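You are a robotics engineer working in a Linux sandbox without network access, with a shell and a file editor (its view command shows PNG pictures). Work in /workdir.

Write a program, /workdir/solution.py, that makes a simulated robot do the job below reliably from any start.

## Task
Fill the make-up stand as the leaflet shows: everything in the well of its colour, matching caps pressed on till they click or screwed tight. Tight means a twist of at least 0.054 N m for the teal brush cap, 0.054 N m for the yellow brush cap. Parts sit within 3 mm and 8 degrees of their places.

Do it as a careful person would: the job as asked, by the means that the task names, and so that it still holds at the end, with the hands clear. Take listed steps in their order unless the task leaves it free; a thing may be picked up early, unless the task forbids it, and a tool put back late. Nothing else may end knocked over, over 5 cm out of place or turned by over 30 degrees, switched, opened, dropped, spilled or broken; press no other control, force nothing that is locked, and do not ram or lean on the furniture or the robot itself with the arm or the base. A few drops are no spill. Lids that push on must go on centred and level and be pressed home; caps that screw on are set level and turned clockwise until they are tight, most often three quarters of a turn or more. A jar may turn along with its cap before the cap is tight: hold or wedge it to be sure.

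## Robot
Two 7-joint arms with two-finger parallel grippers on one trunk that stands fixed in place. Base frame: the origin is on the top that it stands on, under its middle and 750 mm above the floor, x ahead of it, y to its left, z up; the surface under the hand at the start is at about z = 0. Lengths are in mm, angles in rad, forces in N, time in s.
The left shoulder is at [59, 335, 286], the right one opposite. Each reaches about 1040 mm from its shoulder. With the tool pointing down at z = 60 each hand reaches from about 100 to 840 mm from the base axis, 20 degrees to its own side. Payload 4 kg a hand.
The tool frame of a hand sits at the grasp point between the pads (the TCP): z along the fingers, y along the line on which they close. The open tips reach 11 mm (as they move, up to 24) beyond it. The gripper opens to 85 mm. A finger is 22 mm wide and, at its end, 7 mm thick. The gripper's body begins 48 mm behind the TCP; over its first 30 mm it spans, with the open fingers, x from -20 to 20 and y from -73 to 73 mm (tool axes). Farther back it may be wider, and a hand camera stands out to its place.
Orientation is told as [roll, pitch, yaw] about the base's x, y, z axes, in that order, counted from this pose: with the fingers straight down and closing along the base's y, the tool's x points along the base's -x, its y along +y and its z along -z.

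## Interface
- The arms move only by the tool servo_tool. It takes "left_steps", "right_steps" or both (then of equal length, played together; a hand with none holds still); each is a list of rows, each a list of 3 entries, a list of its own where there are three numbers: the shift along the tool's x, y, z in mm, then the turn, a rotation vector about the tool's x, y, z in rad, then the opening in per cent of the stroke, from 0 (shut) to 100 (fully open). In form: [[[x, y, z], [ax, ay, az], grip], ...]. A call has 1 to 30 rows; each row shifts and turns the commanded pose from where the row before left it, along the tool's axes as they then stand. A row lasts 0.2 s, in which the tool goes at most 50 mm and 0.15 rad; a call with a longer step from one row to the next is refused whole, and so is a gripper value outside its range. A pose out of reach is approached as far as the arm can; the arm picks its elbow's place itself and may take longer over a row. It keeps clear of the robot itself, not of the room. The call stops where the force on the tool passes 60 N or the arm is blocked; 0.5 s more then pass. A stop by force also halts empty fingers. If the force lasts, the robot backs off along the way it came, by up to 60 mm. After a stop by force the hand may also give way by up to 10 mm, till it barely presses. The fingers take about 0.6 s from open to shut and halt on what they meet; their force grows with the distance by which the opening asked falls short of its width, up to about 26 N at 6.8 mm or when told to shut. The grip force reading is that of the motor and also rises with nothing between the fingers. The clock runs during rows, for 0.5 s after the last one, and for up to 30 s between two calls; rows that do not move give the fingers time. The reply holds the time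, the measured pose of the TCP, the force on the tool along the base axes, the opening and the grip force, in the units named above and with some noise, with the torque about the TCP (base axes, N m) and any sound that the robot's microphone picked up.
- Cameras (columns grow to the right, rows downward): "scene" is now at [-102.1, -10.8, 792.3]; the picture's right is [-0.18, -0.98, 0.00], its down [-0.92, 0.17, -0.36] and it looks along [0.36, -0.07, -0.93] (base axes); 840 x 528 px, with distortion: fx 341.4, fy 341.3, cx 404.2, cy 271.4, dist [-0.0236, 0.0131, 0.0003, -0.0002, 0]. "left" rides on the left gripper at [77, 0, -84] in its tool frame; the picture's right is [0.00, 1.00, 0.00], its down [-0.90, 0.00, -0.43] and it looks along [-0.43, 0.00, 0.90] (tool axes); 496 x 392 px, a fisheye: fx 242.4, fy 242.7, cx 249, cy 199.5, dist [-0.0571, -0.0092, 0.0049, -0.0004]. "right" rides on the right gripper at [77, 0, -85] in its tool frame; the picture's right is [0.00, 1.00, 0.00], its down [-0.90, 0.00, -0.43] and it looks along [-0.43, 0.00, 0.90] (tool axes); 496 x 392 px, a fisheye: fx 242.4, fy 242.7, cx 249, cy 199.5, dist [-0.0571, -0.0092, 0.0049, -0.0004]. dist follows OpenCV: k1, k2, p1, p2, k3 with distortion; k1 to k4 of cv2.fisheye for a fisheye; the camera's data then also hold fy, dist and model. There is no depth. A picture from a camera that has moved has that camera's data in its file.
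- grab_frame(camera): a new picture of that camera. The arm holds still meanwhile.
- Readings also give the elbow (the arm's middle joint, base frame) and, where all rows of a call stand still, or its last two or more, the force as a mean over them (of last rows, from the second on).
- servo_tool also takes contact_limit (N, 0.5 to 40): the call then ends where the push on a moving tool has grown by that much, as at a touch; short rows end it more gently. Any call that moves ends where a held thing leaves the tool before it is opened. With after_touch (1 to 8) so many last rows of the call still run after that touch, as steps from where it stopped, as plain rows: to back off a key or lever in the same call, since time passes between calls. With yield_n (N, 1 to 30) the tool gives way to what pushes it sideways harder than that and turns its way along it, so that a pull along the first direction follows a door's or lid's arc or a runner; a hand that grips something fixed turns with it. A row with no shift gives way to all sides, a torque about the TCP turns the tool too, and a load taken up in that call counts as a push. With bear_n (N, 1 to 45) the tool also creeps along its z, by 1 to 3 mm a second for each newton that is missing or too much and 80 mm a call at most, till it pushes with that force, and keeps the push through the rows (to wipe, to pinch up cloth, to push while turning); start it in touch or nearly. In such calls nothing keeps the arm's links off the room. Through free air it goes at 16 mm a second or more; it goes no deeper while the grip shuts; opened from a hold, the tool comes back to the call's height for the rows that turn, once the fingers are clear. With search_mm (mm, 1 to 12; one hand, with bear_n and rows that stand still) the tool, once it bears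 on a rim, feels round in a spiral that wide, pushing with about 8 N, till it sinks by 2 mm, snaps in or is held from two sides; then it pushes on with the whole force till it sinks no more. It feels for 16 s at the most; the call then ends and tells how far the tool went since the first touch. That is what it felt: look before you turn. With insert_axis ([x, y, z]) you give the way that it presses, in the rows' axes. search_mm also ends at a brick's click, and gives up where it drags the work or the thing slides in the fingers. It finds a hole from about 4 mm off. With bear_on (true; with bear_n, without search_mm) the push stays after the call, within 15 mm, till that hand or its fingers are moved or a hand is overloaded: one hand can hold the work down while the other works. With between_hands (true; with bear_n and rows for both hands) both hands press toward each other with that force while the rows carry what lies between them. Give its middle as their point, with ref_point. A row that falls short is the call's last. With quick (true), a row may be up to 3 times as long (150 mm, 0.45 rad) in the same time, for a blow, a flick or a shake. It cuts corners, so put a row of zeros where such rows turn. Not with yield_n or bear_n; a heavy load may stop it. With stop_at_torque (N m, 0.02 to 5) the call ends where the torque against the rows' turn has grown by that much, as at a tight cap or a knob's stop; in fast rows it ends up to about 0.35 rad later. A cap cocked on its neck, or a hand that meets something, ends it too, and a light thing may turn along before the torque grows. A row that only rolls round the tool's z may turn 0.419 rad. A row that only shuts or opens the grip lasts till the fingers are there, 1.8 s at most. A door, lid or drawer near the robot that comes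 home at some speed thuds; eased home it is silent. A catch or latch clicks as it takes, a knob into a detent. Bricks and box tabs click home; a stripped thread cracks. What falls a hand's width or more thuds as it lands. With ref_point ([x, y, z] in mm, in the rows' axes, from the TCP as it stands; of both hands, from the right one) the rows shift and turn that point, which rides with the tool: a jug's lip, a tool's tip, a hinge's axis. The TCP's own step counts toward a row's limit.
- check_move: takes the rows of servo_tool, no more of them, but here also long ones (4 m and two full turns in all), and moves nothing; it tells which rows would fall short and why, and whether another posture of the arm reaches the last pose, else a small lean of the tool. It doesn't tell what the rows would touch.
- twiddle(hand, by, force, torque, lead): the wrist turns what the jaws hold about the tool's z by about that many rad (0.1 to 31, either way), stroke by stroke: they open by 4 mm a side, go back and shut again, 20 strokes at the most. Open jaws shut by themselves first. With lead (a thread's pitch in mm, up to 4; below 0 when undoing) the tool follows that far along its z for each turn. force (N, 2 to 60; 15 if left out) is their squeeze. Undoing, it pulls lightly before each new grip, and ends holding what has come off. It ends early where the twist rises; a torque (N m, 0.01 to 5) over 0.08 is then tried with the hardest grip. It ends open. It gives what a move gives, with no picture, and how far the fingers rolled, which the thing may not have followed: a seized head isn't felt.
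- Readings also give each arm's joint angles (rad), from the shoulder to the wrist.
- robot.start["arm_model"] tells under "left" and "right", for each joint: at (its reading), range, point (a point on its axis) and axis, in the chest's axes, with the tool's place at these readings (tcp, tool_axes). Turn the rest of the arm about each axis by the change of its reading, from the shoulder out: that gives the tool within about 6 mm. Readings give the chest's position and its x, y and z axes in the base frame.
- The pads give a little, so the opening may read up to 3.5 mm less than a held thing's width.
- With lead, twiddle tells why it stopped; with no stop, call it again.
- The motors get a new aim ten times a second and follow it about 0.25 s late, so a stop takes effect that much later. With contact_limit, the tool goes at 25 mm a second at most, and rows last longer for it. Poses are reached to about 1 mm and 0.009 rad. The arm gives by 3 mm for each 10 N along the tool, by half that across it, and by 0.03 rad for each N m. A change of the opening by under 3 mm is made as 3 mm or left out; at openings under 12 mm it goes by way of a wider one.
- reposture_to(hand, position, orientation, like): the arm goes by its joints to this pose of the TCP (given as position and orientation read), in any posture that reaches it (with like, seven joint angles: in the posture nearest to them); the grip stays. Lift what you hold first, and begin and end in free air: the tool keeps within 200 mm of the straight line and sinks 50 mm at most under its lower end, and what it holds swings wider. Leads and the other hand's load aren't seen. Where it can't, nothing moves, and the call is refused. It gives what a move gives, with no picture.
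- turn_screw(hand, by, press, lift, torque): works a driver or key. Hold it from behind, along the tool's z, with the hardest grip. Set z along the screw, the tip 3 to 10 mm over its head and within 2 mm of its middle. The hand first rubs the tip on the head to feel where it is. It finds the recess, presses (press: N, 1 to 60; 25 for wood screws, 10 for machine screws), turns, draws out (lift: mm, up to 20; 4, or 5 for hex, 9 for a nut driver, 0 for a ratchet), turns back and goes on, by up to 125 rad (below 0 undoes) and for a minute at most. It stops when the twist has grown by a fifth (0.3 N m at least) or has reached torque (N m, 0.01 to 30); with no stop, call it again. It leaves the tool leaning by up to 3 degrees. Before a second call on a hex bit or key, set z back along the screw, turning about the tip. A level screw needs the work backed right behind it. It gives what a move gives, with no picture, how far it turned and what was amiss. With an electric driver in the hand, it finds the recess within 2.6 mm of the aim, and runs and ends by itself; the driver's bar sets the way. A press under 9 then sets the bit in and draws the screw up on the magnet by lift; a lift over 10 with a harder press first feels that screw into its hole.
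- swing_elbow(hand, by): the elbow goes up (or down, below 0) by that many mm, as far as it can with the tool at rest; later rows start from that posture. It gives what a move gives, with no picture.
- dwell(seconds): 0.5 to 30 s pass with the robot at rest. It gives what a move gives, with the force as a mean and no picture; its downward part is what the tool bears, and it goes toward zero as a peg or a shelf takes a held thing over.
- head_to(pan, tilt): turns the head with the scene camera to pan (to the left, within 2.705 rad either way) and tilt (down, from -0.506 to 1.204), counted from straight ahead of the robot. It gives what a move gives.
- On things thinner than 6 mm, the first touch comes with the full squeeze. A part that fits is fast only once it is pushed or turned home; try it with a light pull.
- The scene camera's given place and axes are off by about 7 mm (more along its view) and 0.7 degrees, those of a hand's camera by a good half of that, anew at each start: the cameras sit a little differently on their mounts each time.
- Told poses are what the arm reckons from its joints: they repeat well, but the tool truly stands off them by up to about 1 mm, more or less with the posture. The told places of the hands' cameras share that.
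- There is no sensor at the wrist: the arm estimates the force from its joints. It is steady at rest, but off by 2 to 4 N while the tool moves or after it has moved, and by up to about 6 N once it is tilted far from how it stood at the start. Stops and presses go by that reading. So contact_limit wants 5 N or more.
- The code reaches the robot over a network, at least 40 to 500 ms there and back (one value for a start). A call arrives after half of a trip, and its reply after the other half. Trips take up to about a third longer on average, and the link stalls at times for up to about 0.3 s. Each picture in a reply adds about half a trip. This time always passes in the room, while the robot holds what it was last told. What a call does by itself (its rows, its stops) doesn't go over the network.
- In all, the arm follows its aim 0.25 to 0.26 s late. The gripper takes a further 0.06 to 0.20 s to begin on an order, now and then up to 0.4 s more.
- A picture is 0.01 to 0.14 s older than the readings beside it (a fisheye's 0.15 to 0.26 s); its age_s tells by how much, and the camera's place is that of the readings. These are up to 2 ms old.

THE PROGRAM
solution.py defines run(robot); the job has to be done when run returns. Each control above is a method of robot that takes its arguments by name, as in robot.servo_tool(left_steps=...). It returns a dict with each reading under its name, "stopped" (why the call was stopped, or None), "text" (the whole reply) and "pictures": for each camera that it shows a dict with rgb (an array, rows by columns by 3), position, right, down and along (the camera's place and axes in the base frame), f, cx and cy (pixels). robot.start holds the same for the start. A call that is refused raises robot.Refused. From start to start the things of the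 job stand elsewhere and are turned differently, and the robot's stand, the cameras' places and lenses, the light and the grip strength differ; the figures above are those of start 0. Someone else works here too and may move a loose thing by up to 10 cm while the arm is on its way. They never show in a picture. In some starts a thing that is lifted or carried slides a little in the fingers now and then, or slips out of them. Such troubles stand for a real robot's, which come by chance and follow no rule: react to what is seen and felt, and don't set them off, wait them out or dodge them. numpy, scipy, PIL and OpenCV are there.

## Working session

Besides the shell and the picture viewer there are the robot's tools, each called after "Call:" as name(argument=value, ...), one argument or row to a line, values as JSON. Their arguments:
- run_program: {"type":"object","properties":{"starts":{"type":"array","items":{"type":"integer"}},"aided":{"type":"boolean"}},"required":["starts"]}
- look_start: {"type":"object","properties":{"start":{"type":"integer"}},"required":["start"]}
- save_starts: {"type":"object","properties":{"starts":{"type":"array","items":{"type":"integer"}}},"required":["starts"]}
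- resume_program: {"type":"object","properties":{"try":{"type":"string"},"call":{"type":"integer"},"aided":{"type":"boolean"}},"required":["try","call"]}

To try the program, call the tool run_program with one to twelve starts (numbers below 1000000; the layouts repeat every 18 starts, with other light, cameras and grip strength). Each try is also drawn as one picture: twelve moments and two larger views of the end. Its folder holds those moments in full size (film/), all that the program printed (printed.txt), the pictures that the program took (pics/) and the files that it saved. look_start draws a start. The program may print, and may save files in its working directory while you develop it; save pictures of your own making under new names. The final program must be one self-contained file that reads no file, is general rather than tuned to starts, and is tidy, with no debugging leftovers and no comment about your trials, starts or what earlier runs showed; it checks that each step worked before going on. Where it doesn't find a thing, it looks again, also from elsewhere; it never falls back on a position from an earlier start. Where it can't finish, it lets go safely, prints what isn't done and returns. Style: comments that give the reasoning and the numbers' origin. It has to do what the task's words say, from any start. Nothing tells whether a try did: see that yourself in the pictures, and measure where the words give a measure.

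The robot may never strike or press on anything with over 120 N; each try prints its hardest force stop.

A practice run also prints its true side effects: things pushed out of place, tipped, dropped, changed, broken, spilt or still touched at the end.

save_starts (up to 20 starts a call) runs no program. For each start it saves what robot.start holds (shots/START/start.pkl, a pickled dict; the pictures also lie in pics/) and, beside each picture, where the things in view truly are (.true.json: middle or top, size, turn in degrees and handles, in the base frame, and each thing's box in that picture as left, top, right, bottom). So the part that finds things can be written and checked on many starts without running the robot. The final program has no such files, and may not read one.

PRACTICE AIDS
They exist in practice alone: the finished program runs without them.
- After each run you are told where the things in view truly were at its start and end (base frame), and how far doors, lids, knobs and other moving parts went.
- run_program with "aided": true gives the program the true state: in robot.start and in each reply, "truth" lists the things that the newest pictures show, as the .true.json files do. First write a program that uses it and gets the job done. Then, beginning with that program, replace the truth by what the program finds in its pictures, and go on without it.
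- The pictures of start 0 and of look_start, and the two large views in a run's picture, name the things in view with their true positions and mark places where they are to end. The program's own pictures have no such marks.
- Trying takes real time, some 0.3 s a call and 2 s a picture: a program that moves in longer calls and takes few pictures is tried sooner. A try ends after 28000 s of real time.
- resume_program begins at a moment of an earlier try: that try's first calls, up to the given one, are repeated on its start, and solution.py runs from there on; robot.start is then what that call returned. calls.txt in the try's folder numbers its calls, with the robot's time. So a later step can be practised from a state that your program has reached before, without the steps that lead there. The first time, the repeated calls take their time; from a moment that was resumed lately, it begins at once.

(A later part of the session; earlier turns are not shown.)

View /workdir/tmp/o.png

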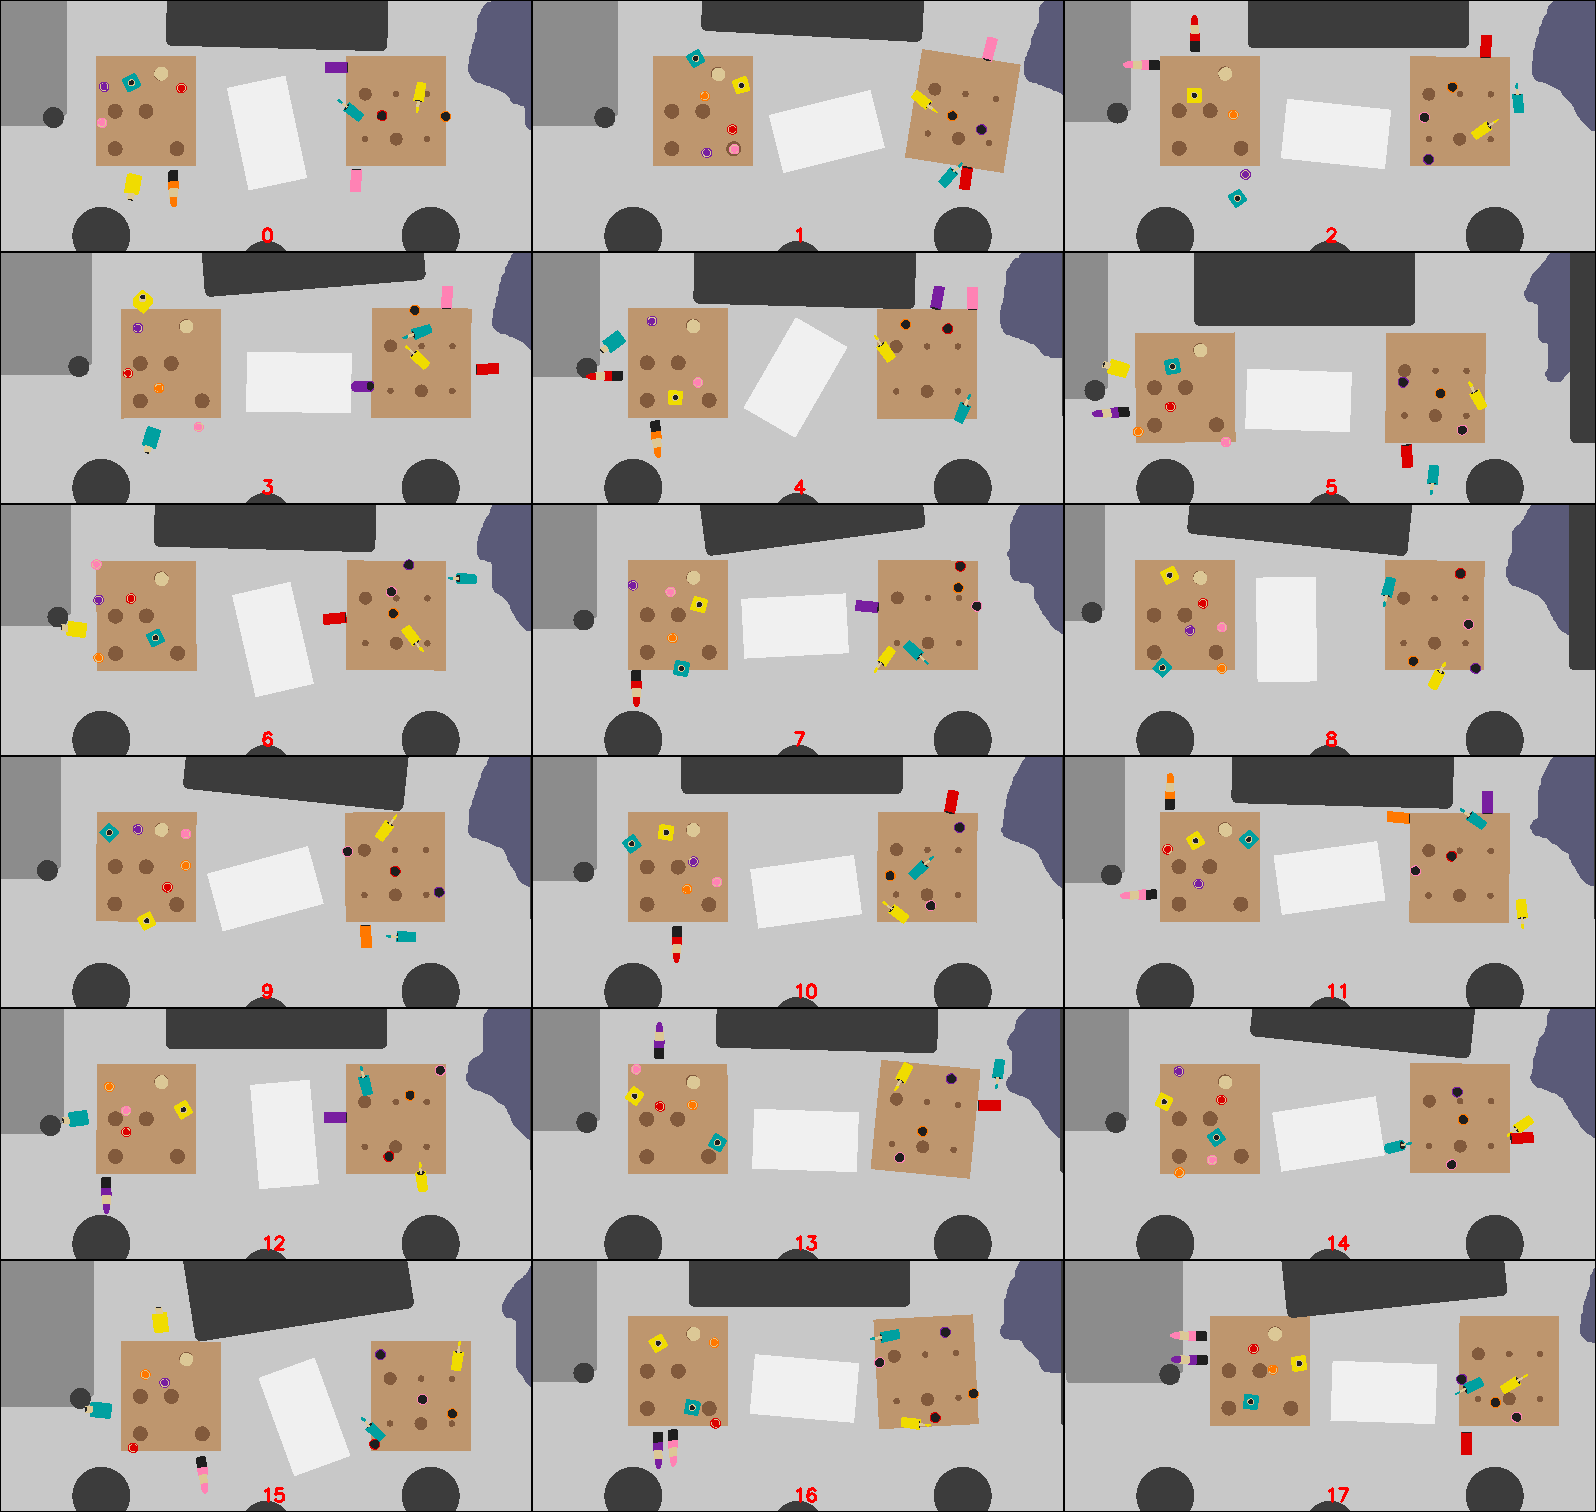

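```bash
cd /workdir && ls && wc -l src/* && cat build.sh && ls tmp | head -100
```

```text
__pycache__
build.sh
pics
runs
shots
solution.py
src
src_021
start0
tmp
   192 src/a_kin.py
   137 src/b_things.py
   302 src/c_view.py
   223 src/d_find.py
   157 src/e_scene.py
   346 src/f_arm.py
   291 src/g_plan.py
   318 src/h_look.py
   331 src/i_job.py
  2297 total
#!/bin/bash
# build.sh [dev [extra files]]
cd /workdir
{ cat src/a_kin.py; for f in src/[b-z]_*.py; do echo; echo; tail -n +2 $f; done; } > tmp/built.py
if [ "$1" = dev ]; then shift; cat tmp/built.py tmp/devwrap.py "$@" > solution.py; else cp tmp/built.py solution.py; fi
python3 -m py_compile solution.py && wc -l solution.py
arm.py
base0.py
built.py
cam.py
cr.py
data.py
dev.py
devwrap.py
draw.py
e0.py
e1.py
e2.py
e3.py
e4.py
e5.py
e6.py
e7.py
e8.py
ed.py
found0.pkl
found1.pkl
found10.pkl
found11.pkl
found12.pkl
found13.pkl
found14.pkl
found15.pkl
found16.pkl
found17.pkl
found2.pkl
found3.pkl
found4.pkl
found5.pkl
found6.pkl
found7.pkl
found8.pkl
found9.pkl
inhand.pkl
inhand2.pkl
k1.txt
k2.txt
k3.txt
ksim.py
m.png
m0.png
m1.png
m2.png
mount9left.npy
mount9right.npy
mounts.pkl
mw.pkl
null.pkl
o.png
o1.png
o15.txt
o5.txt
o7.txt
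pk.py
pres.pkl
room0.pkl
room1.pkl
room10.pkl
room11.pkl
room12.pkl
room13.pkl
room14.pkl
room15.pkl
room16.pkl
room17.pkl
room2.pkl
room3.pkl
room4.pkl
room5.pkl
room6.pkl
room7.pkl
room8.pkl
room9.pkl
rp.py
s.sh
samples.pkl
show.py
src_014
stuck_46_2.pkl
stuck_61_2.pkl
stuck_71_2.pkl
t1.py
t10.py
t11.py
t12.py
t13.py
t14.py
t15.py
t16.py
t17.py
t18.py
t19.py
t2.py
t3.py
t4.py
t5.py
```

```bash
cd /workdir && cat src/a_kin.py src/b_things.py
```

```text
import re
from collections import Counter, namedtuple
from contextlib import suppress
from dataclasses import dataclass
from functools import lru_cache
from heapq import heapify, heappop, heappush
from itertools import combinations, islice, permutations, product

import cv2
import numpy as np
from scipy.optimize import least_squares
from scipy.spatial.distance import cdist
from scipy.spatial.transform import Rotation

HANDS = ("left", "right")
EX, EY, EZ = np.eye(3)
TOOL_DOWN = np.diag([-1.0, 1.0, -1.0])      # the tool's axes at roll = pitch = yaw = 0


class Hitch(Exception):
    """A step did not go as planned. The hands go clear, and the step is tried again after a new look."""


class Moved(Hitch):
    """Something isn't where it was thought to be."""


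class NoWay(Hitch):
    """An arm can't get somewhere, and hasn't set out."""


# ---------------------------------------------------------------------------------------------
# Geometry. A pose is a 4 x 4 matrix, in mm.
# ---------------------------------------------------------------------------------------------

def norm(v):
    return np.linalg.norm(v, axis=-1)


def unit(v):
    v = np.asarray(v, float)
    return v / np.maximum(norm(v), 1e-9)[..., None]


def turn(vector):
    return Rotation.from_rotvec(vector).as_matrix()


def turn_of(matrix):
    return Rotation.from_matrix(matrix).as_rotvec()


def pose(axes=np.eye(3), at=(0, 0, 0)):
    result = np.eye(4)
    result[:3, :3], result[:3, 3] = axes, at
    return result


def inverse(frame):
    return pose(frame[:3, :3].T, -frame[:3, :3].T @ frame[:3, 3])


def apply(frame, points):
    """Points moved by a pose, or by each of a stack of poses."""
    place = frame[:, None, :3, 3] if frame.ndim == 3 else frame[:3, 3]
    return np.asarray(points, float) @ np.swapaxes(frame[..., :3, :3], -1, -2) + place


def shifted(frame, by):
    return pose(frame[:3, :3], frame[:3, 3] + by)


def flat_pose(x, y, z, yaw):
    return pose(turn(yaw * EZ), (x, y, z))


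def yaw_of(frame):
    return np.arctan2(frame[1, 0], frame[0, 0])


def heading(angle):
    return np.array([np.cos(angle), np.sin(angle), 0.0])


def axes_from(z, y):
    """Right-handed axes with this z and, as nearly as may be, this y."""
    z = unit(z)
    x = unit(np.cross(y, z))
    return np.column_stack([x, np.cross(z, x), z])


def angle_between(a, b):
    return np.arccos(np.clip(unit(a) @ unit(b), -1, 1))


def between(a, b, share):
    """The pose that lies this share of the way from a to b."""
    twist = turn_of(a[:3, :3].T @ b[:3, :3])
    return pose(a[:3, :3] @ turn(share * twist), a[:3, 3] + share * (b[:3, 3] - a[:3, 3]))


def apart(a, b):
    """Distance (mm) and angle (rad) between two poses."""
    return norm(a[:3, 3] - b[:3, 3]), norm(turn_of(a[:3, :3].T @ b[:3, :3]))


# ---------------------------------------------------------------------------------------------
# The arms' kinematics, from robot.start["arm_model"]
# ---------------------------------------------------------------------------------------------

class Chain:
    def __init__(self, model, chest):
        self.at = np.array(model["at"])
        self.low, self.high = np.array(model["range"]).T
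        self.points = apply(chest, model["point"])
        self.axes = unit(np.array(model["axis"]) @ chest[:3, :3].T)
        self.tool = chest @ pose(np.array(model["tool_axes"]).T, model["tcp"])
        self.twists = np.zeros((7, 4, 4))
        self.twists[:, :3, :3] = np.cross(np.eye(3), self.axes[:, None])
        self.twists[:, :3, 3] = np.cross(self.points, self.axes)
        # With all joints at zero the arm stands straight up and its axes are z, y, z, y, z, y, z:
        # a ball joint, a hinge and a ball joint, which can be solved in closed form.
        tool, points, axes = (v[0] for v in self.forward(np.zeros(7)))
        self.signs = np.sign([axes[i, 1 if i % 2 else 2] for i in range(7)])
        self.shoulder = np.array([*points[0, :2], points[1, 2]])
        self.upper, self.fore, self.hand = np.diff([*points[1::2, 2], tool[2, 3]])
        self.tool_at_zero = tool[:3, :3]

    def forward(self, joints):
        """Tool poses, and points on and directions of all axes, for a batch of postures."""
        frame, points, axes = np.eye(4), [], []
        for angle, twist, point, axis in zip((np.atleast_2d(joints) - self.at).T[..., None, None],
                                             self.twists, self.points, self.axes):
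            frame = frame @ (np.eye(4) + np.sin(angle) * twist + (1 - np.cos(angle)) * (twist @ twist))
            points.append(frame[:, :3, :3] @ point + frame[:, :3, 3])
            axes.append(frame[:, :3, :3] @ axis)
        return frame @ self.tool, np.stack(points, 1), np.stack(axes, 1)

    def jacobian(self, joints):
        """Tool poses and their derivatives by the joints (m and rad)."""
        tool, points, axes = self.forward(joints)
        linear = np.cross(axes, tool[:, None, :3, 3] - points) / 1000
        return tool, np.concatenate([linear, axes], 2).transpose(0, 2, 1)

    def follow(self, joints, goal, rounds=3):
        """The postures that reach near goals with the least turning, as the servo picks them."""
        joints = np.atleast_2d(joints).astype(float)
        for _ in range(rounds):
            tool, jac = self.jacobian(joints)
            error = np.hstack([(goal[..., :3, 3] - tool[:, :3, 3]) / 1000,
                               turn_of(goal[..., :3, :3] @ tool[:, :3, :3].transpose(0, 2, 1))])
            back = jac.transpose(0, 2, 1)
            joints += (back @ np.linalg.solve(jac @ back + 1e-5 * np.eye(6), error[..., None]))[..., 0]
        return joints

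    def agility(self, joints):
        """The least tool motion (m or rad) that one rad of joint motion can give: 0 where the arm locks."""
        jac = self.jacobian(joints)[1]
        return np.sqrt(abs(np.linalg.eigvalsh(jac @ jac.transpose(0, 2, 1))[:, 0]))

    def slack(self, joints):
        """How far (rad) the nearest joint is from its stop."""
        return np.minimum(joints - self.low, self.high - joints).min(-1)

    def postures(self, goal):
        """Postures for a tool pose, with the elbow anywhere well above the shoulder."""
        reach = goal[:3, 3] - self.hand * goal[:3, 2] - self.shoulder
        span = norm(reach)
        bend = (span ** 2 - self.upper ** 2 - self.fore ** 2) / (2 * self.upper * self.fore)
        if not np.cos(self.high[3]) < bend < 0.95:
            return np.zeros((0, 7))
        ahead = reach / span
        side = unit(np.cross(EZ, ahead))
        swivel = np.radians(np.arange(0, 360, 12))[:, None]
        out = np.cos(swivel) * np.cross(ahead, side) + np.sin(swivel) * side
        along = (span ** 2 + self.upper ** 2 - self.fore ** 2) / (2 * span * self.upper)
        upper, hinge = along * ahead + np.sqrt(1 - along ** 2) * out, np.cross(out, ahead)
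        shoulder = np.stack([np.cross(hinge, upper), hinge, upper], 2)[upper[:, 2] > 0.25]
        elbow = np.arccos(bend)
        wrist = (shoulder @ turn(elbow * EY)).transpose(0, 2, 1) @ goal[:3, :3] @ self.tool_at_zero.T

        def ball(m):
            angles = np.column_stack([np.arctan2(m[:, 1, 2], m[:, 0, 2]),
                                      np.arccos(np.clip(m[:, 2, 2], -1, 1)),
                                      np.arctan2(m[:, 2, 1], -m[:, 2, 0])])
            return angles, angles * (1, -1, 1) + (np.pi, 0, np.pi)

        joints = np.vstack([np.column_stack([a, np.full(len(a), elbow), b])
                            for a in ball(shoulder) for b in ball(wrist)])
        joints = (joints * self.signs + np.pi) % (2 * np.pi) - np.pi
        # A ball joint reaches each attitude in two ways; the more twisted one only leads to the stops.
        return joints[(self.slack(joints) > 0) & (abs(joints[:, [0, 4]]).max(1) < 2.2)]
from a_kin import *
# ---------------------------------------------------------------------------------------------
# The things. Their sizes are measured in calibrated close-ups. A part's frame has its origin in
# the middle of its foot (of a cap: of its mouth) and z toward the end that is up in the stand.
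# ---------------------------------------------------------------------------------------------

def round_piece(paint, *rings, at=(0, 0)):
    """A convex piece through rings of (height, radius), as (paint, corner points)."""
    angles = np.arange(24) * np.pi / 12
    return paint, np.array([(at[0] + r * np.cos(a), at[1] + r * np.sin(a), z)
                            for z, r in rings for a in angles])


def box_piece(paint, half, height, rounding=0.0):
    """A box on the plane z = 0, with rounded edges if asked."""
    size = np.array([*half, height / 2])
    steps = np.array(list(np.ndindex(2, 2, 2)))
    corner = size - rounding + rounding * unit(steps[1:] if rounding else steps[:1])
    return paint, ((2 * steps - 1)[:, None] * corner).reshape(-1, 3) + size * EZ


# "own" stands for the part's colour.
SHAPES = {
    "nail polish": [box_piece("own", (14, 14), 38, 2.5), round_piece("white", (38, 6), (50, 6)),
                    round_piece("hole", (50.01, 4))],
    "brush cap": [round_piece("own", (0, 10), (36, 9)), round_piece("hole", (-0.01, 6.5)),
                  round_piece("white", (-13, 1.5), (-0.02, 1.5)),
                  round_piece("own", (-22, 1), (-17, 2), (-13, 1.7))],
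    "lipstick": [round_piece("black", (0, 8), (2, 9), (22, 9)), round_piece("own metal", (22, 9.5), (36, 9.5)),
                 round_piece("gold", (36, 7.5), (54, 7.5)),
                 round_piece("own", (54, 6), (63, 6), (69, 4.5), (72, 2))],
    "lipstick cap": [round_piece("own", (0, 10), (44, 10)), round_piece("hole", (-0.01, 8))],
    "blusher brush": [round_piece("own", (0, 7), (62, 7)), round_piece("gold", (62, 7), (80, 7)),
                      round_piece("hair", (80, 7), (101, 12.7), (109, 10), (114, 3))],
}
LYING_SLOPE = {"brush cap": 0.03, "blusher brush": -0.05}        # rad by which a lying part's top end dips
STAND_TOP, STAND_HALF = 30.0, (105, 60)
# For each colour: what goes into its well, the well's middle and the middle of the dot beside it.
WELLS = {
    "teal": ("nail polish", (-56, 34), (-85, 34)),
    "yellow": ("nail polish", (56, 34), (85, 34)),
    "pink": ("lipstick", (-75, -22.4), (-75, -45.25)),
    "red": ("lipstick", (-25, -22.4), (-25, -45.25)),
    "purple": ("lipstick", (25, -22.4), (25, -45.25)),
    "orange": ("lipstick", (75, -22.4), (75, -45.25)),
    "blue": ("blusher brush", (0, 41.2), (0, 21)),
}
DOT_RADIUS = 8.25
STEPS = ("nail polish", "brush cap", "lipstick", "lipstick cap", "blusher brush")       # the leaflet's order
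HOSTS = {"brush cap": "nail polish", "lipstick cap": "lipstick"}
# The height of a part's frame in the stand, found by touch. A brush cap's is before it is screwed down.
SEATS = {"nail polish": 14.0, "brush cap": 58.0, "lipstick": 14.0, "lipstick cap": 50.0, "blusher brush": 14.0}
# From where to where the pads may press: on the thick, firm pieces, never on the stick or the hair.
GRIP_ZONES = {"nail polish": (2, 36), "brush cap": (0, 36), "lipstick": (2, 36), "lipstick cap": (0, 44),
              "blusher brush": (0, 80)}
BOARD_TOP, BOARD_HALF = 8.0, (110, 100)
# The sockets and pegs on each hand's board: x, y, radius, top.
FITTINGS = {
    "left": [(0, 62, 15, 18), (0, 0, 15, 18), (-75, 62, 15, 18), (-75, -62, 15, 18), (75, -30, 14, 32)],
    "right": [(34.5, 62, 13, 34), (-55.5, 0, 13, 34), (34.5, 0, 6.5, 16), (34.5, -62, 6.5, 16),
              (-55.5, 62, 6.5, 16), (-55.5, -62, 6.5, 16)],
}
LEAFLET_HALF, LEAFLET_HEIGHT, LEAFLET_SLOPE = 210, 302, np.radians(62)      # an A3 card that leans back


class Thing:
    """Something made of convex pieces, with a pose. The lowest `sunk` mm of it are out of sight."""

    def __init__(self, name, pieces, frame=None, colour=None):
        self.name, self.pieces, self.frame, self.colour, self.sunk = name, pieces, frame, colour, None
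        corners = np.vstack([points for _, points in pieces])
        self.low, self.high = corners.min(0), corners.max(0)

    def middle(self, frame=None):
        return apply(self.frame if frame is None else frame, (self.low + self.high) / 2)


class Part(Thing):
    def __init__(self, colour, kind):
        super().__init__(f"{colour} {kind}",
                         [(paint.replace("own", colour), points) for paint, points in SHAPES[kind]])
        self.colour, self.kind = colour, kind
        self.square = kind == "nail polish"
        self.last_seen = None
        self.pointing = 0.0     # the evidence so far that its ends are not the other way round
        self.turned = 0.0       # rad by which it has been screwed on
        body = next(points for paint, points in self.pieces if colour in paint)
        self.core, self.radius = body.mean(0), body[:, 0].max()     # of its thick, coloured piece

    def measures(self, width):
        """Whether the opening can read so wide with this part in the grip. The pads give by up to 3.5 mm."""
        return -3.5 < width - 2 * self.radius < 2

    def standing(self, x, y, floor, yaw=0.0):
        """Its pose on end. A brush cap can only stand on its top."""
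        if self.kind == "brush cap":
            return pose(turn(np.pi * EY), (x, y, floor + self.high[2]))
        return flat_pose(x, y, floor, yaw)

    def reversed(self, frame):
        """The pose with the core in the same place and the ends swapped."""
        return frame @ pose(turn(np.pi * EX), 2 * self.core)

    def lying(self, x, y, floor, yaw):
        """Its pose on its side, with the core over (x, y) and the top toward yaw."""
        axes = turn(yaw * EZ) @ turn((np.pi / 2 + LYING_SLOPE.get(self.kind, 0)) * EY)
        return pose(axes, (x, y, floor + self.radius) - axes @ self.core)


def make_stand():
    pieces = [box_piece("plain", STAND_HALF, STAND_TOP)]
    for colour, (_, _, dot) in WELLS.items():
        pieces.append(round_piece(colour, (STAND_TOP + 0.2, DOT_RADIUS), at=dot))
    return Thing("stand", pieces)


def finger_tip(width):
    """How far the tips reach beyond the TCP: the fingers swing on links of 57.5 mm."""
    return np.sqrt(57.5 ** 2 - (width / 2 - 5.7) ** 2) - 33


def hand_blocks(width):
    """The gripper as tapered blocks in the tool frame: (spacing of test points, 2 x 2 x 2 corners)."""
    def block(spacing, *ends):      # an end is (half width in x, y from, y to, z)
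        return spacing, np.array([[[(x, y, z) for x in (-half, half)] for y in (a, b)] for half, a, b, z in ends])

    pad, tip = width / 2, finger_tip(width)
    finger = [block(6, (11, pad, pad + 7.5, tip), (11, pad, pad + 7.5, tip - 37.5)),
              block(10, (7, pad + 7, pad + 13, tip - 6), (13.5, pad + 2, pad + 31, tip - 50)),
              block(14, (19.5, pad + 2, pad + 13, tip - 40), (19.5, 7, 21, -77)),
              block(14, (11, pad + 19, pad + 31, tip - 48), (11, 52, 66, -62 - 0.3 * width))]
    palm = block(14, (16, -22, 22, -48), (20, -50, 50, -95))
    return finger + [(spacing, corners * (1, -1, 1)) for spacing, corners in finger] + [palm]


def make_hand(frame, width):
    return Thing("hand", [("plain", corners.reshape(8, 3)) for _, corners in hand_blocks(width)], frame)
```

```bash
cd /workdir && cat src/c_view.py
```

```text
from b_things import *
# ---------------------------------------------------------------------------------------------
# Pictures
# ---------------------------------------------------------------------------------------------

# Hue (degrees) and saturation, each with its spread, as measured in white-balanced pictures.
PAINTS = {
    "teal": (176, 18, 0.58, 0.17), "blue": (222, 5, 0.77, 0.12), "purple": (278, 12, 0.62, 0.13),
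    "pink": (339, 7, 0.46, 0.10), "red": (1, 4.5, 0.78, 0.17), "orange": (23, 3, 0.88, 0.11),
    "yellow": (47.5, 3, 0.81, 0.13), "gold": (35, 3.5, 0.82, 0.09), "hair": (20, 3, 0.40, 0.09),
    "wood": (34, 3, 0.43, 0.11), "grey": (0, 1e4, 0.0, 0.10),
}


def ramp(value, low, high):
    return np.clip((value - low) / (high - low), 0, 1)


def sample(image, pixels, outside=0.0):
    """Bilinear look-up at pixels of any shape."""
    flat = np.asarray(pixels, np.float32).reshape(-1, 2)
    rows = np.resize(flat, (len(flat) // 1024 + 1, 1024, 2))
    found = cv2.remap(image, rows, None, cv2.INTER_LINEAR, borderValue=outside)
    return found.reshape((-1,) + image.shape[2:])[:len(flat)].reshape(np.shape(pixels)[:-1] + image.shape[2:])


class View:
    """A picture with its camera. `doubt` is how far (mm) things may be from where it shows them."""

    def __init__(self, picture, mount, doubt):
        self.lens, self.doubt = picture, doubt
        self.told = pose(axes_from(picture["along"], picture["down"]), picture["position"])
        self.frame = self.told @ mount
        rgb = picture["rgb"].astype(np.float32)
        smooth = cv2.GaussianBlur(rgb, (0, 0), 0.8)
        # The table, the stand and the wall are grey or white and fill most of any picture.
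        bright = smooth.max(2)
        white = np.median(smooth[(smooth.min(2) >= 0.7 * bright) & (bright >= np.median(bright))], 0)
        self.rgb = rgb / white
        self.hsv = cv2.cvtColor(smooth / white, cv2.COLOR_RGB2HSV)
        self.usable = np.ones(bright.shape, np.uint8)
        if picture["model"] == "fisheye":       # black outside a circle as wide as the picture
            rows, columns = np.indices(bright.shape)
            self.usable[np.hypot(columns - picture["cx"], rows - picture["cy"]) > 0.485 * bright.shape[1]] = 0
        self.paints = self.classify()

    def classify(self):
        """For each paint, how likely each pixel shows it. Dark pixels tell little, being noisy."""
        hue, saturation, value = cv2.split(self.hsv)
        chroma, noise = value * saturation, 0.02
        logs = []
        for mean_hue, hue_spread, mean_saturation, saturation_spread in PAINTS.values():
            off = np.radians((hue - mean_hue + 180) % 360 - 180)
            logs.append(-0.5 * ((chroma * off) ** 2 / (noise ** 2 + (chroma * (hue_spread / 57.3)) ** 2)
                                + (chroma - value * mean_saturation) ** 2
                                / (noise ** 2 + (value * saturation_spread) ** 2)))
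        odds = np.exp(logs - np.max(logs, 0))
        odds[-2:] *= 2                          # most of a picture is board or table
        odds[:-2] *= ramp(chroma, 0.04, 0.09)
        paints = dict(zip(PAINTS, odds / (odds.sum(0) + 1e-3)))
        paints["gold"] = paints["gold"] + paints["yellow"]      # its highlights
        paints["orange"] = paints["orange"] + paints["hair"] * ramp(saturation, 0.44, 0.54)     # paled by glare
        for colour, mirroring_wood in (("purple", "pink"), ("pink", "red"), ("red", "red"), ("orange", "red")):
            paints[colour + " metal"] = np.minimum(paints[colour] + paints[mirroring_wood], 1)
        paints["black"] = ramp(-value, -0.42, -0.25) * ramp(-chroma, -0.22, -0.14)
        paints["white"] = paints["grey"] * ramp(value, 0.3, 0.5)
        closed = cv2.morphologyEx(value, cv2.MORPH_CLOSE, np.ones((21, 21), np.uint8))
        paints["hole"] = ramp(1 - value / (closed + 0.02), 0.2, 0.5)
        darkest = value * (1 - saturation)
        paints["ink"] = ramp(1 - darkest / (cv2.dilate(darkest, np.ones((15, 15), np.uint8)) + 0.05), 0.1, 0.6)
        paints["dark"] = ramp(-value, -0.6, -0.4) * ramp(-chroma, -0.16, -0.1)
        return paints

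    def project(self, points):
        x, y, z = np.moveaxis((np.asarray(points, float) - self.frame[:3, 3]) @ self.frame[:3, :3], -1, 0)
        k = self.lens["dist"]
        if self.lens["model"] == "fisheye":
            radius = np.hypot(x, y) + 1e-9
            angle = np.minimum(np.arctan2(radius, z), 1.6)
            square = angle ** 2
            scale = angle * (1 + square * (k[0] + square * (k[1] + square * (k[2] + square * k[3])))) / radius
            x, y = x * scale, y * scale
        else:
            x, y = x / np.maximum(z, 1), y / np.maximum(z, 1)
            square = x * x + y * y
            scale = 1 + square * (k[0] + square * (k[1] + square * k[4])) + 2 * (k[2] * y + k[3] * x)
            x, y = x * scale + k[3] * square, y * scale + k[2] * square
        return np.stack([self.lens["f"] * x + self.lens["cx"], self.lens["fy"] * y + self.lens["cy"]], -1)

    def scale(self, point):
        """Pixels to the mm at this point."""
        return self.lens["f"] / norm(point - self.frame[:3, 3])

    def shows(self, points):
        return sample(self.usable, self.project(points)) > 0

    def rim(self, points):
        """Points about 2 px apart round the outline of a convex piece, and its direction there."""
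        rays = points - self.frame[:3, 3]
        local = rays @ axes_from(unit(rays).mean(0), self.frame[:3, 1])
        plane = self.lens["f"] * local[:, :2] / np.maximum(local[:, 2:], 1)
        hull = cv2.convexHull(plane.astype(np.float32), returnPoints=False)[:, 0]
        hull = np.append(hull, hull[0])
        way = np.append(0, np.cumsum(norm(np.diff(plane[hull], axis=0)) + 1e-9))
        count = int(np.clip(way[-1] / 2, 12, 160))
        side, share = np.divmod(np.interp((np.arange(count) + 0.5) * way[-1] / count, way, np.arange(len(way))), 1)
        start, end = points[hull[side.astype(int)]], points[hull[side.astype(int) + 1]]
        return start + share[:, None] * (end - start), unit(end - start)

    def fill(self, image, rim, value):
        cv2.fillPoly(image, [np.rint(self.project(rim) * 16).astype(np.int32)], value, shift=4)

    def rims(self, thing, frame):
        """(paint, outline, direction) of a thing's pieces, the farthest first. They are stacked along z."""
        eye = apply(inverse(frame), self.frame[:3, 3])[2]
        result = []
        for paint, points in sorted(thing.pieces, key=lambda piece: min(eye - piece[1][:, 2].min(),
                                                                        piece[1][:, 2].max() - eye)):
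            if thing.sunk is not None:
                if points[:, 2].max() <= thing.sunk:
                    continue
                points = np.maximum(points, (-np.inf, -np.inf, thing.sunk))
            result.append((paint, *self.rim(apply(frame, points))))
        return result

    def open_to(self, point, others):
        """The usable pixels, less those of the others that are nearer than this point."""
        hidden = np.zeros_like(self.usable)
        for other in others:
            if point is None or self.scale(other.middle()) > self.scale(point):
                for _, rim, _ in self.rims(other, other.frame):
                    self.fill(hidden, rim, 1)
        return self.usable & (1 - cv2.dilate(hidden, np.ones((3, 3), np.uint8)))

    def match(self, thing, frame, mask):
        """Areas (mm2) of a thing at this pose: of its own colour, of its other paints and of a strip round it.

        Each is given twice: what has that paint in the picture (the strip: the own colour), and all that is in sight.
        """
        rims = self.rims(thing, frame)
        labels = np.zeros_like(mask)
        for number, (_, rim, _) in enumerate(rims, 1):
            self.fill(labels, rim, number)
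        x, y, w, h = cv2.boundingRect(labels)
        box = np.s_[max(y - 4, 0):y + h + 4, max(x - 4, 0):x + w + 4]
        inner, outer = (cv2.dilate(labels[box], np.ones((n, n), np.uint8)) > 0 for n in (3, 9))
        areas = np.zeros((3, 2))
        strip = self.paints[thing.colour][box][outer & ~inner & (mask[box] > 0)]
        areas[2] = strip.sum(), strip.size
        labels = labels[box] * mask[box]
        for number, (paint, _, _) in enumerate(rims, 1):
            seen = self.paints[paint][box][labels == number]
            right = seen.sum() * (0.3 if paint == "white" else 1)       # the table is white too
            areas[int(paint != thing.colour)] += right, seen.size
        return areas / self.scale(thing.middle(frame)) ** 2

    def outline(self, thing, frame, mask):
        """For each piece, what is in sight of its outline: (paint, points, pixels, outward normals)."""
        covered = 1 - mask
        for paint, rim, direction in reversed(self.rims(thing, frame)):
            pixels = self.project(rim)
            normal = unit(self.project(rim + 0.1 * direction) - pixels)[:, ::-1] * (1, -1)
            free = sample(covered, pixels[:, None] + normal[:, None] * [[-2], [0], [1]], 1).max(1) == 0
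            self.fill(covered, rim, 1)
            if free.any():
                yield paint, rim[free], pixels[free], normal[free]

    def sharpness(self, paint, pixels, normals):
        """How clear an edge (0 to 1) runs through each pixel, square to its normal, with this paint on its inside."""
        image = cv2.GaussianBlur(np.sqrt(self.rgb + 0.05), (0, 0), 0.7)
        inner = cv2.erode(self.usable, np.ones((3, 3), np.uint8))[..., None]
        dx, dy = (sample(inner * cv2.Sobel(image, -1, *order, scale=1 / 8), pixels) for order in ((1, 0), (0, 1)))
        x, y = normals[:, :1], normals[:, 1:]
        step = np.maximum(norm(dx * x + dy * y) - norm(dx * y - dy * x), 0)
        inside, outside = (sample(self.paints[paint], pixels + side * normals) for side in (-2.5, 2.5))
        return step / (step + 0.04) * (1 + inside - outside) / 2

    def edges(self, thing, frame, mask, reach):
        """Outline points (in the thing's frame), the edges found within `reach` px of them, and normals."""
        steps = np.arange(-reach - 2, reach + 2.1, 0.5)
        found = [(np.zeros((0, 3)), np.zeros((0, 2)), np.zeros((0, 2)))]
        for paint, rim, pixels, normal in self.outline(thing, frame, mask):
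            if paint in ("plain", "hole"):
                continue
            along = normal[:, ::-1] * (-1, 1)
            lines = pixels[:, None] + normal[:, None] * steps[:, None]
            rgb = np.mean([sample(self.rgb, lines + s * along[:, None]) for s in (-1, 0, 1)], 0)
            if paint not in ("black", "white"):         # shadows change the brightness, so go by the colour
                rgb -= 0.75 * rgb.mean(2, keepdims=True)
            inside = sample(self.paints[paint], lines)
            change = norm(rgb[:, 2:] - rgb[:, :-2])
            worth = change[:, 3:-3] * np.maximum(inside[:, :-8] - inside[:, 8:], 0)
            best = np.argmax(worth * np.exp(-0.5 * (steps[4:-4] / reach) ** 2), 1)
            rows, near = np.arange(len(best))[:, None], best[:, None] + np.arange(7)
            weight = np.maximum(change[rows, near] - 0.5 * change[rows, near].max(1, keepdims=True), 1e-9)
            offset = (weight * steps[near + 1]).sum(1) / weight.sum(1)
            good = worth[rows[:, 0], best] > 0.02
            found.append((apply(inverse(frame), rim[good]), (pixels + normal * offset[:, None])[good], normal[good]))
        return [np.vstack(column) for column in zip(*found)]


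def nudged(frame, step, about):
    """The pose shifted by step[:3] and turned by step[3:] about a point."""
    spin = turn(step[3:6])
    return pose(spin @ frame[:3, :3], about + step[:3] + spin @ (frame[:3, 3] - about))


def fit(thing, frame, views, masks, prior, reaches=(6, 4, 2.5, 2)):
    """Move a thing until its outlines lie on the edges in the views.

    prior(frame) tells how far a pose is from what else is known, in standard deviations. Each view
    may be shifted by its doubt, and blur may swell its outlines by a fraction of a pixel.
    """
    probes = np.diag([0.01] * 3 + [1e-4] * 3)
    for reach in reaches:
        matches = [(view, *view.edges(thing, frame, mask, reach)) for view, mask in zip(views, masks)]
        matches = [m for m in matches if len(m[1]) >= 8]
        if not matches:
            break
        about = thing.middle(frame)

        def misfit(trial):
            return np.concatenate([((view.project(apply(trial, points)) - edge) * normal).sum(1)
                                   for view, points, edge, normal in matches] + [prior(trial)])

        error = misfit(frame)
        slopes = np.zeros((len(error), 6 + 3 * len(matches)))
        for i, probe in enumerate(probes):
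            slopes[:, i] = (misfit(nudged(frame, probe, about)) - error) / probe[i]
        count, leeway = 0, [10.0] * 3 + [0.3] * 3
        for i, (view, _, _, normal) in enumerate(matches):
            slopes[count:count + len(normal), 6 + 3 * i:9 + 3 * i] = np.column_stack([normal, np.ones(len(normal))])
            leeway += [view.doubt * view.scale(about)] * 2 + [0.6]
            count += len(normal)
        step, weight = np.zeros(len(leeway)), np.ones(len(error))
        for tolerance in (reach, reach / 2, reach / 4, reach / 4):      # stray edges lose their say
            weight[:count] = 2.0 / (1 + ((error + slopes @ step)[:count] / tolerance) ** 2)
            weighted = slopes.T * weight
            step = -np.linalg.solve(weighted @ slopes + np.diag(np.power(leeway, -2.0)), weighted @ error)
        frame = nudged(frame, step, about)
    return frame


def no_prior(_):
    return np.zeros(0)


def find_stand(view):
    """The stand's rough pose from its coloured dots, or None. Parts in it may hide some of them."""
    cell = 2.0
    grid = np.stack(np.meshgrid(np.arange(-40, 640, cell), np.arange(-440, 440, cell), STAND_TOP, indexing="ij"), -1)
    pixels = view.project(grid[:, :, 0])
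    spread = np.hypot(*np.mgrid[-7:8, -7:8]) * cell
    disc, ring = (k / k.sum() for k in (spread < DOT_RADIUS - 1, abs(spread - DOT_RADIUS - 4) < 1.5))
    around = cv2.filter2D(sample(view.paints["white"], pixels), -1, ring)
    dots = {colour: cv2.dilate(cv2.filter2D(sample(view.paints[colour], pixels), -1, disc) * around, np.ones((3, 3)))
            for colour in WELLS}
    edge = int(100 / cell)
    rows, columns = np.array(around.shape) - 2 * edge
    best, frame = 1.8, None                     # better than two whole dots could be by chance
    for yaw in np.radians(np.arange(0, 360, 2)):
        total = 0
        for colour, (_, _, dot) in WELLS.items():
            i, j = np.rint(turn(yaw * EZ)[:2, :2] @ dot / cell).astype(int) + edge
            total = total + dots[colour][i:i + rows, j:j + columns]
        _, score, _, (j, i) = cv2.minMaxLoc(cv2.blur(total, (3, 3)))
        if score > best:
            best, frame = score, flat_pose(*grid[i + edge, j + edge, 0, :2], 0, yaw)
    return frame


def solve_mount(views, stand):
    """How a hand camera sits off its told place, from views of the stand; and the worst misfit (mm).

    Turning the hand moves the stand's seeming place round a circle as wide as the camera's error.
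    The arm's own error, which differs a little from view to view, is solved along with it.
    """
    edges = []
    for view in views:
        view.frame = view.told
        frame = find_stand(view)
        if frame is None:
            return np.eye(4), np.inf
        frame = fit(stand, frame, [view], [view.usable], no_prior)
        edges.append(view.edges(stand, frame, view.usable, 2))

    def misfit(x):
        mount, place = pose(turn(x[3:6] / 1000), x[:3]), flat_pose(x[6], x[7], 0, x[8])
        errors = [x[:3] / 4, x[3:6] / 5]        # the mount is within some mm and mrad of the told one
        for view, (points, edge, normal), slip in zip(views, edges, x[9:].reshape(-1, 6)):
            view.frame = view.told @ mount @ pose(turn(slip[3:] * 0.001), slip[:3] * 0.25)
            error = ((view.project(apply(place, points)) - edge) * normal).sum(1)
            errors += [(error - error.mean()) / 0.4, slip]
        return np.concatenate(errors)

    start = np.zeros(9 + 6 * len(views))
    start[6:9] = *frame[:2, 3], yaw_of(frame)
    x = least_squares(misfit, start).x
    mount = pose(turn(x[3:6] / 1000), x[:3])
    for view in views:
        view.frame = view.told @ mount
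    return mount, 0.25 * abs(x[9:]).max()
```

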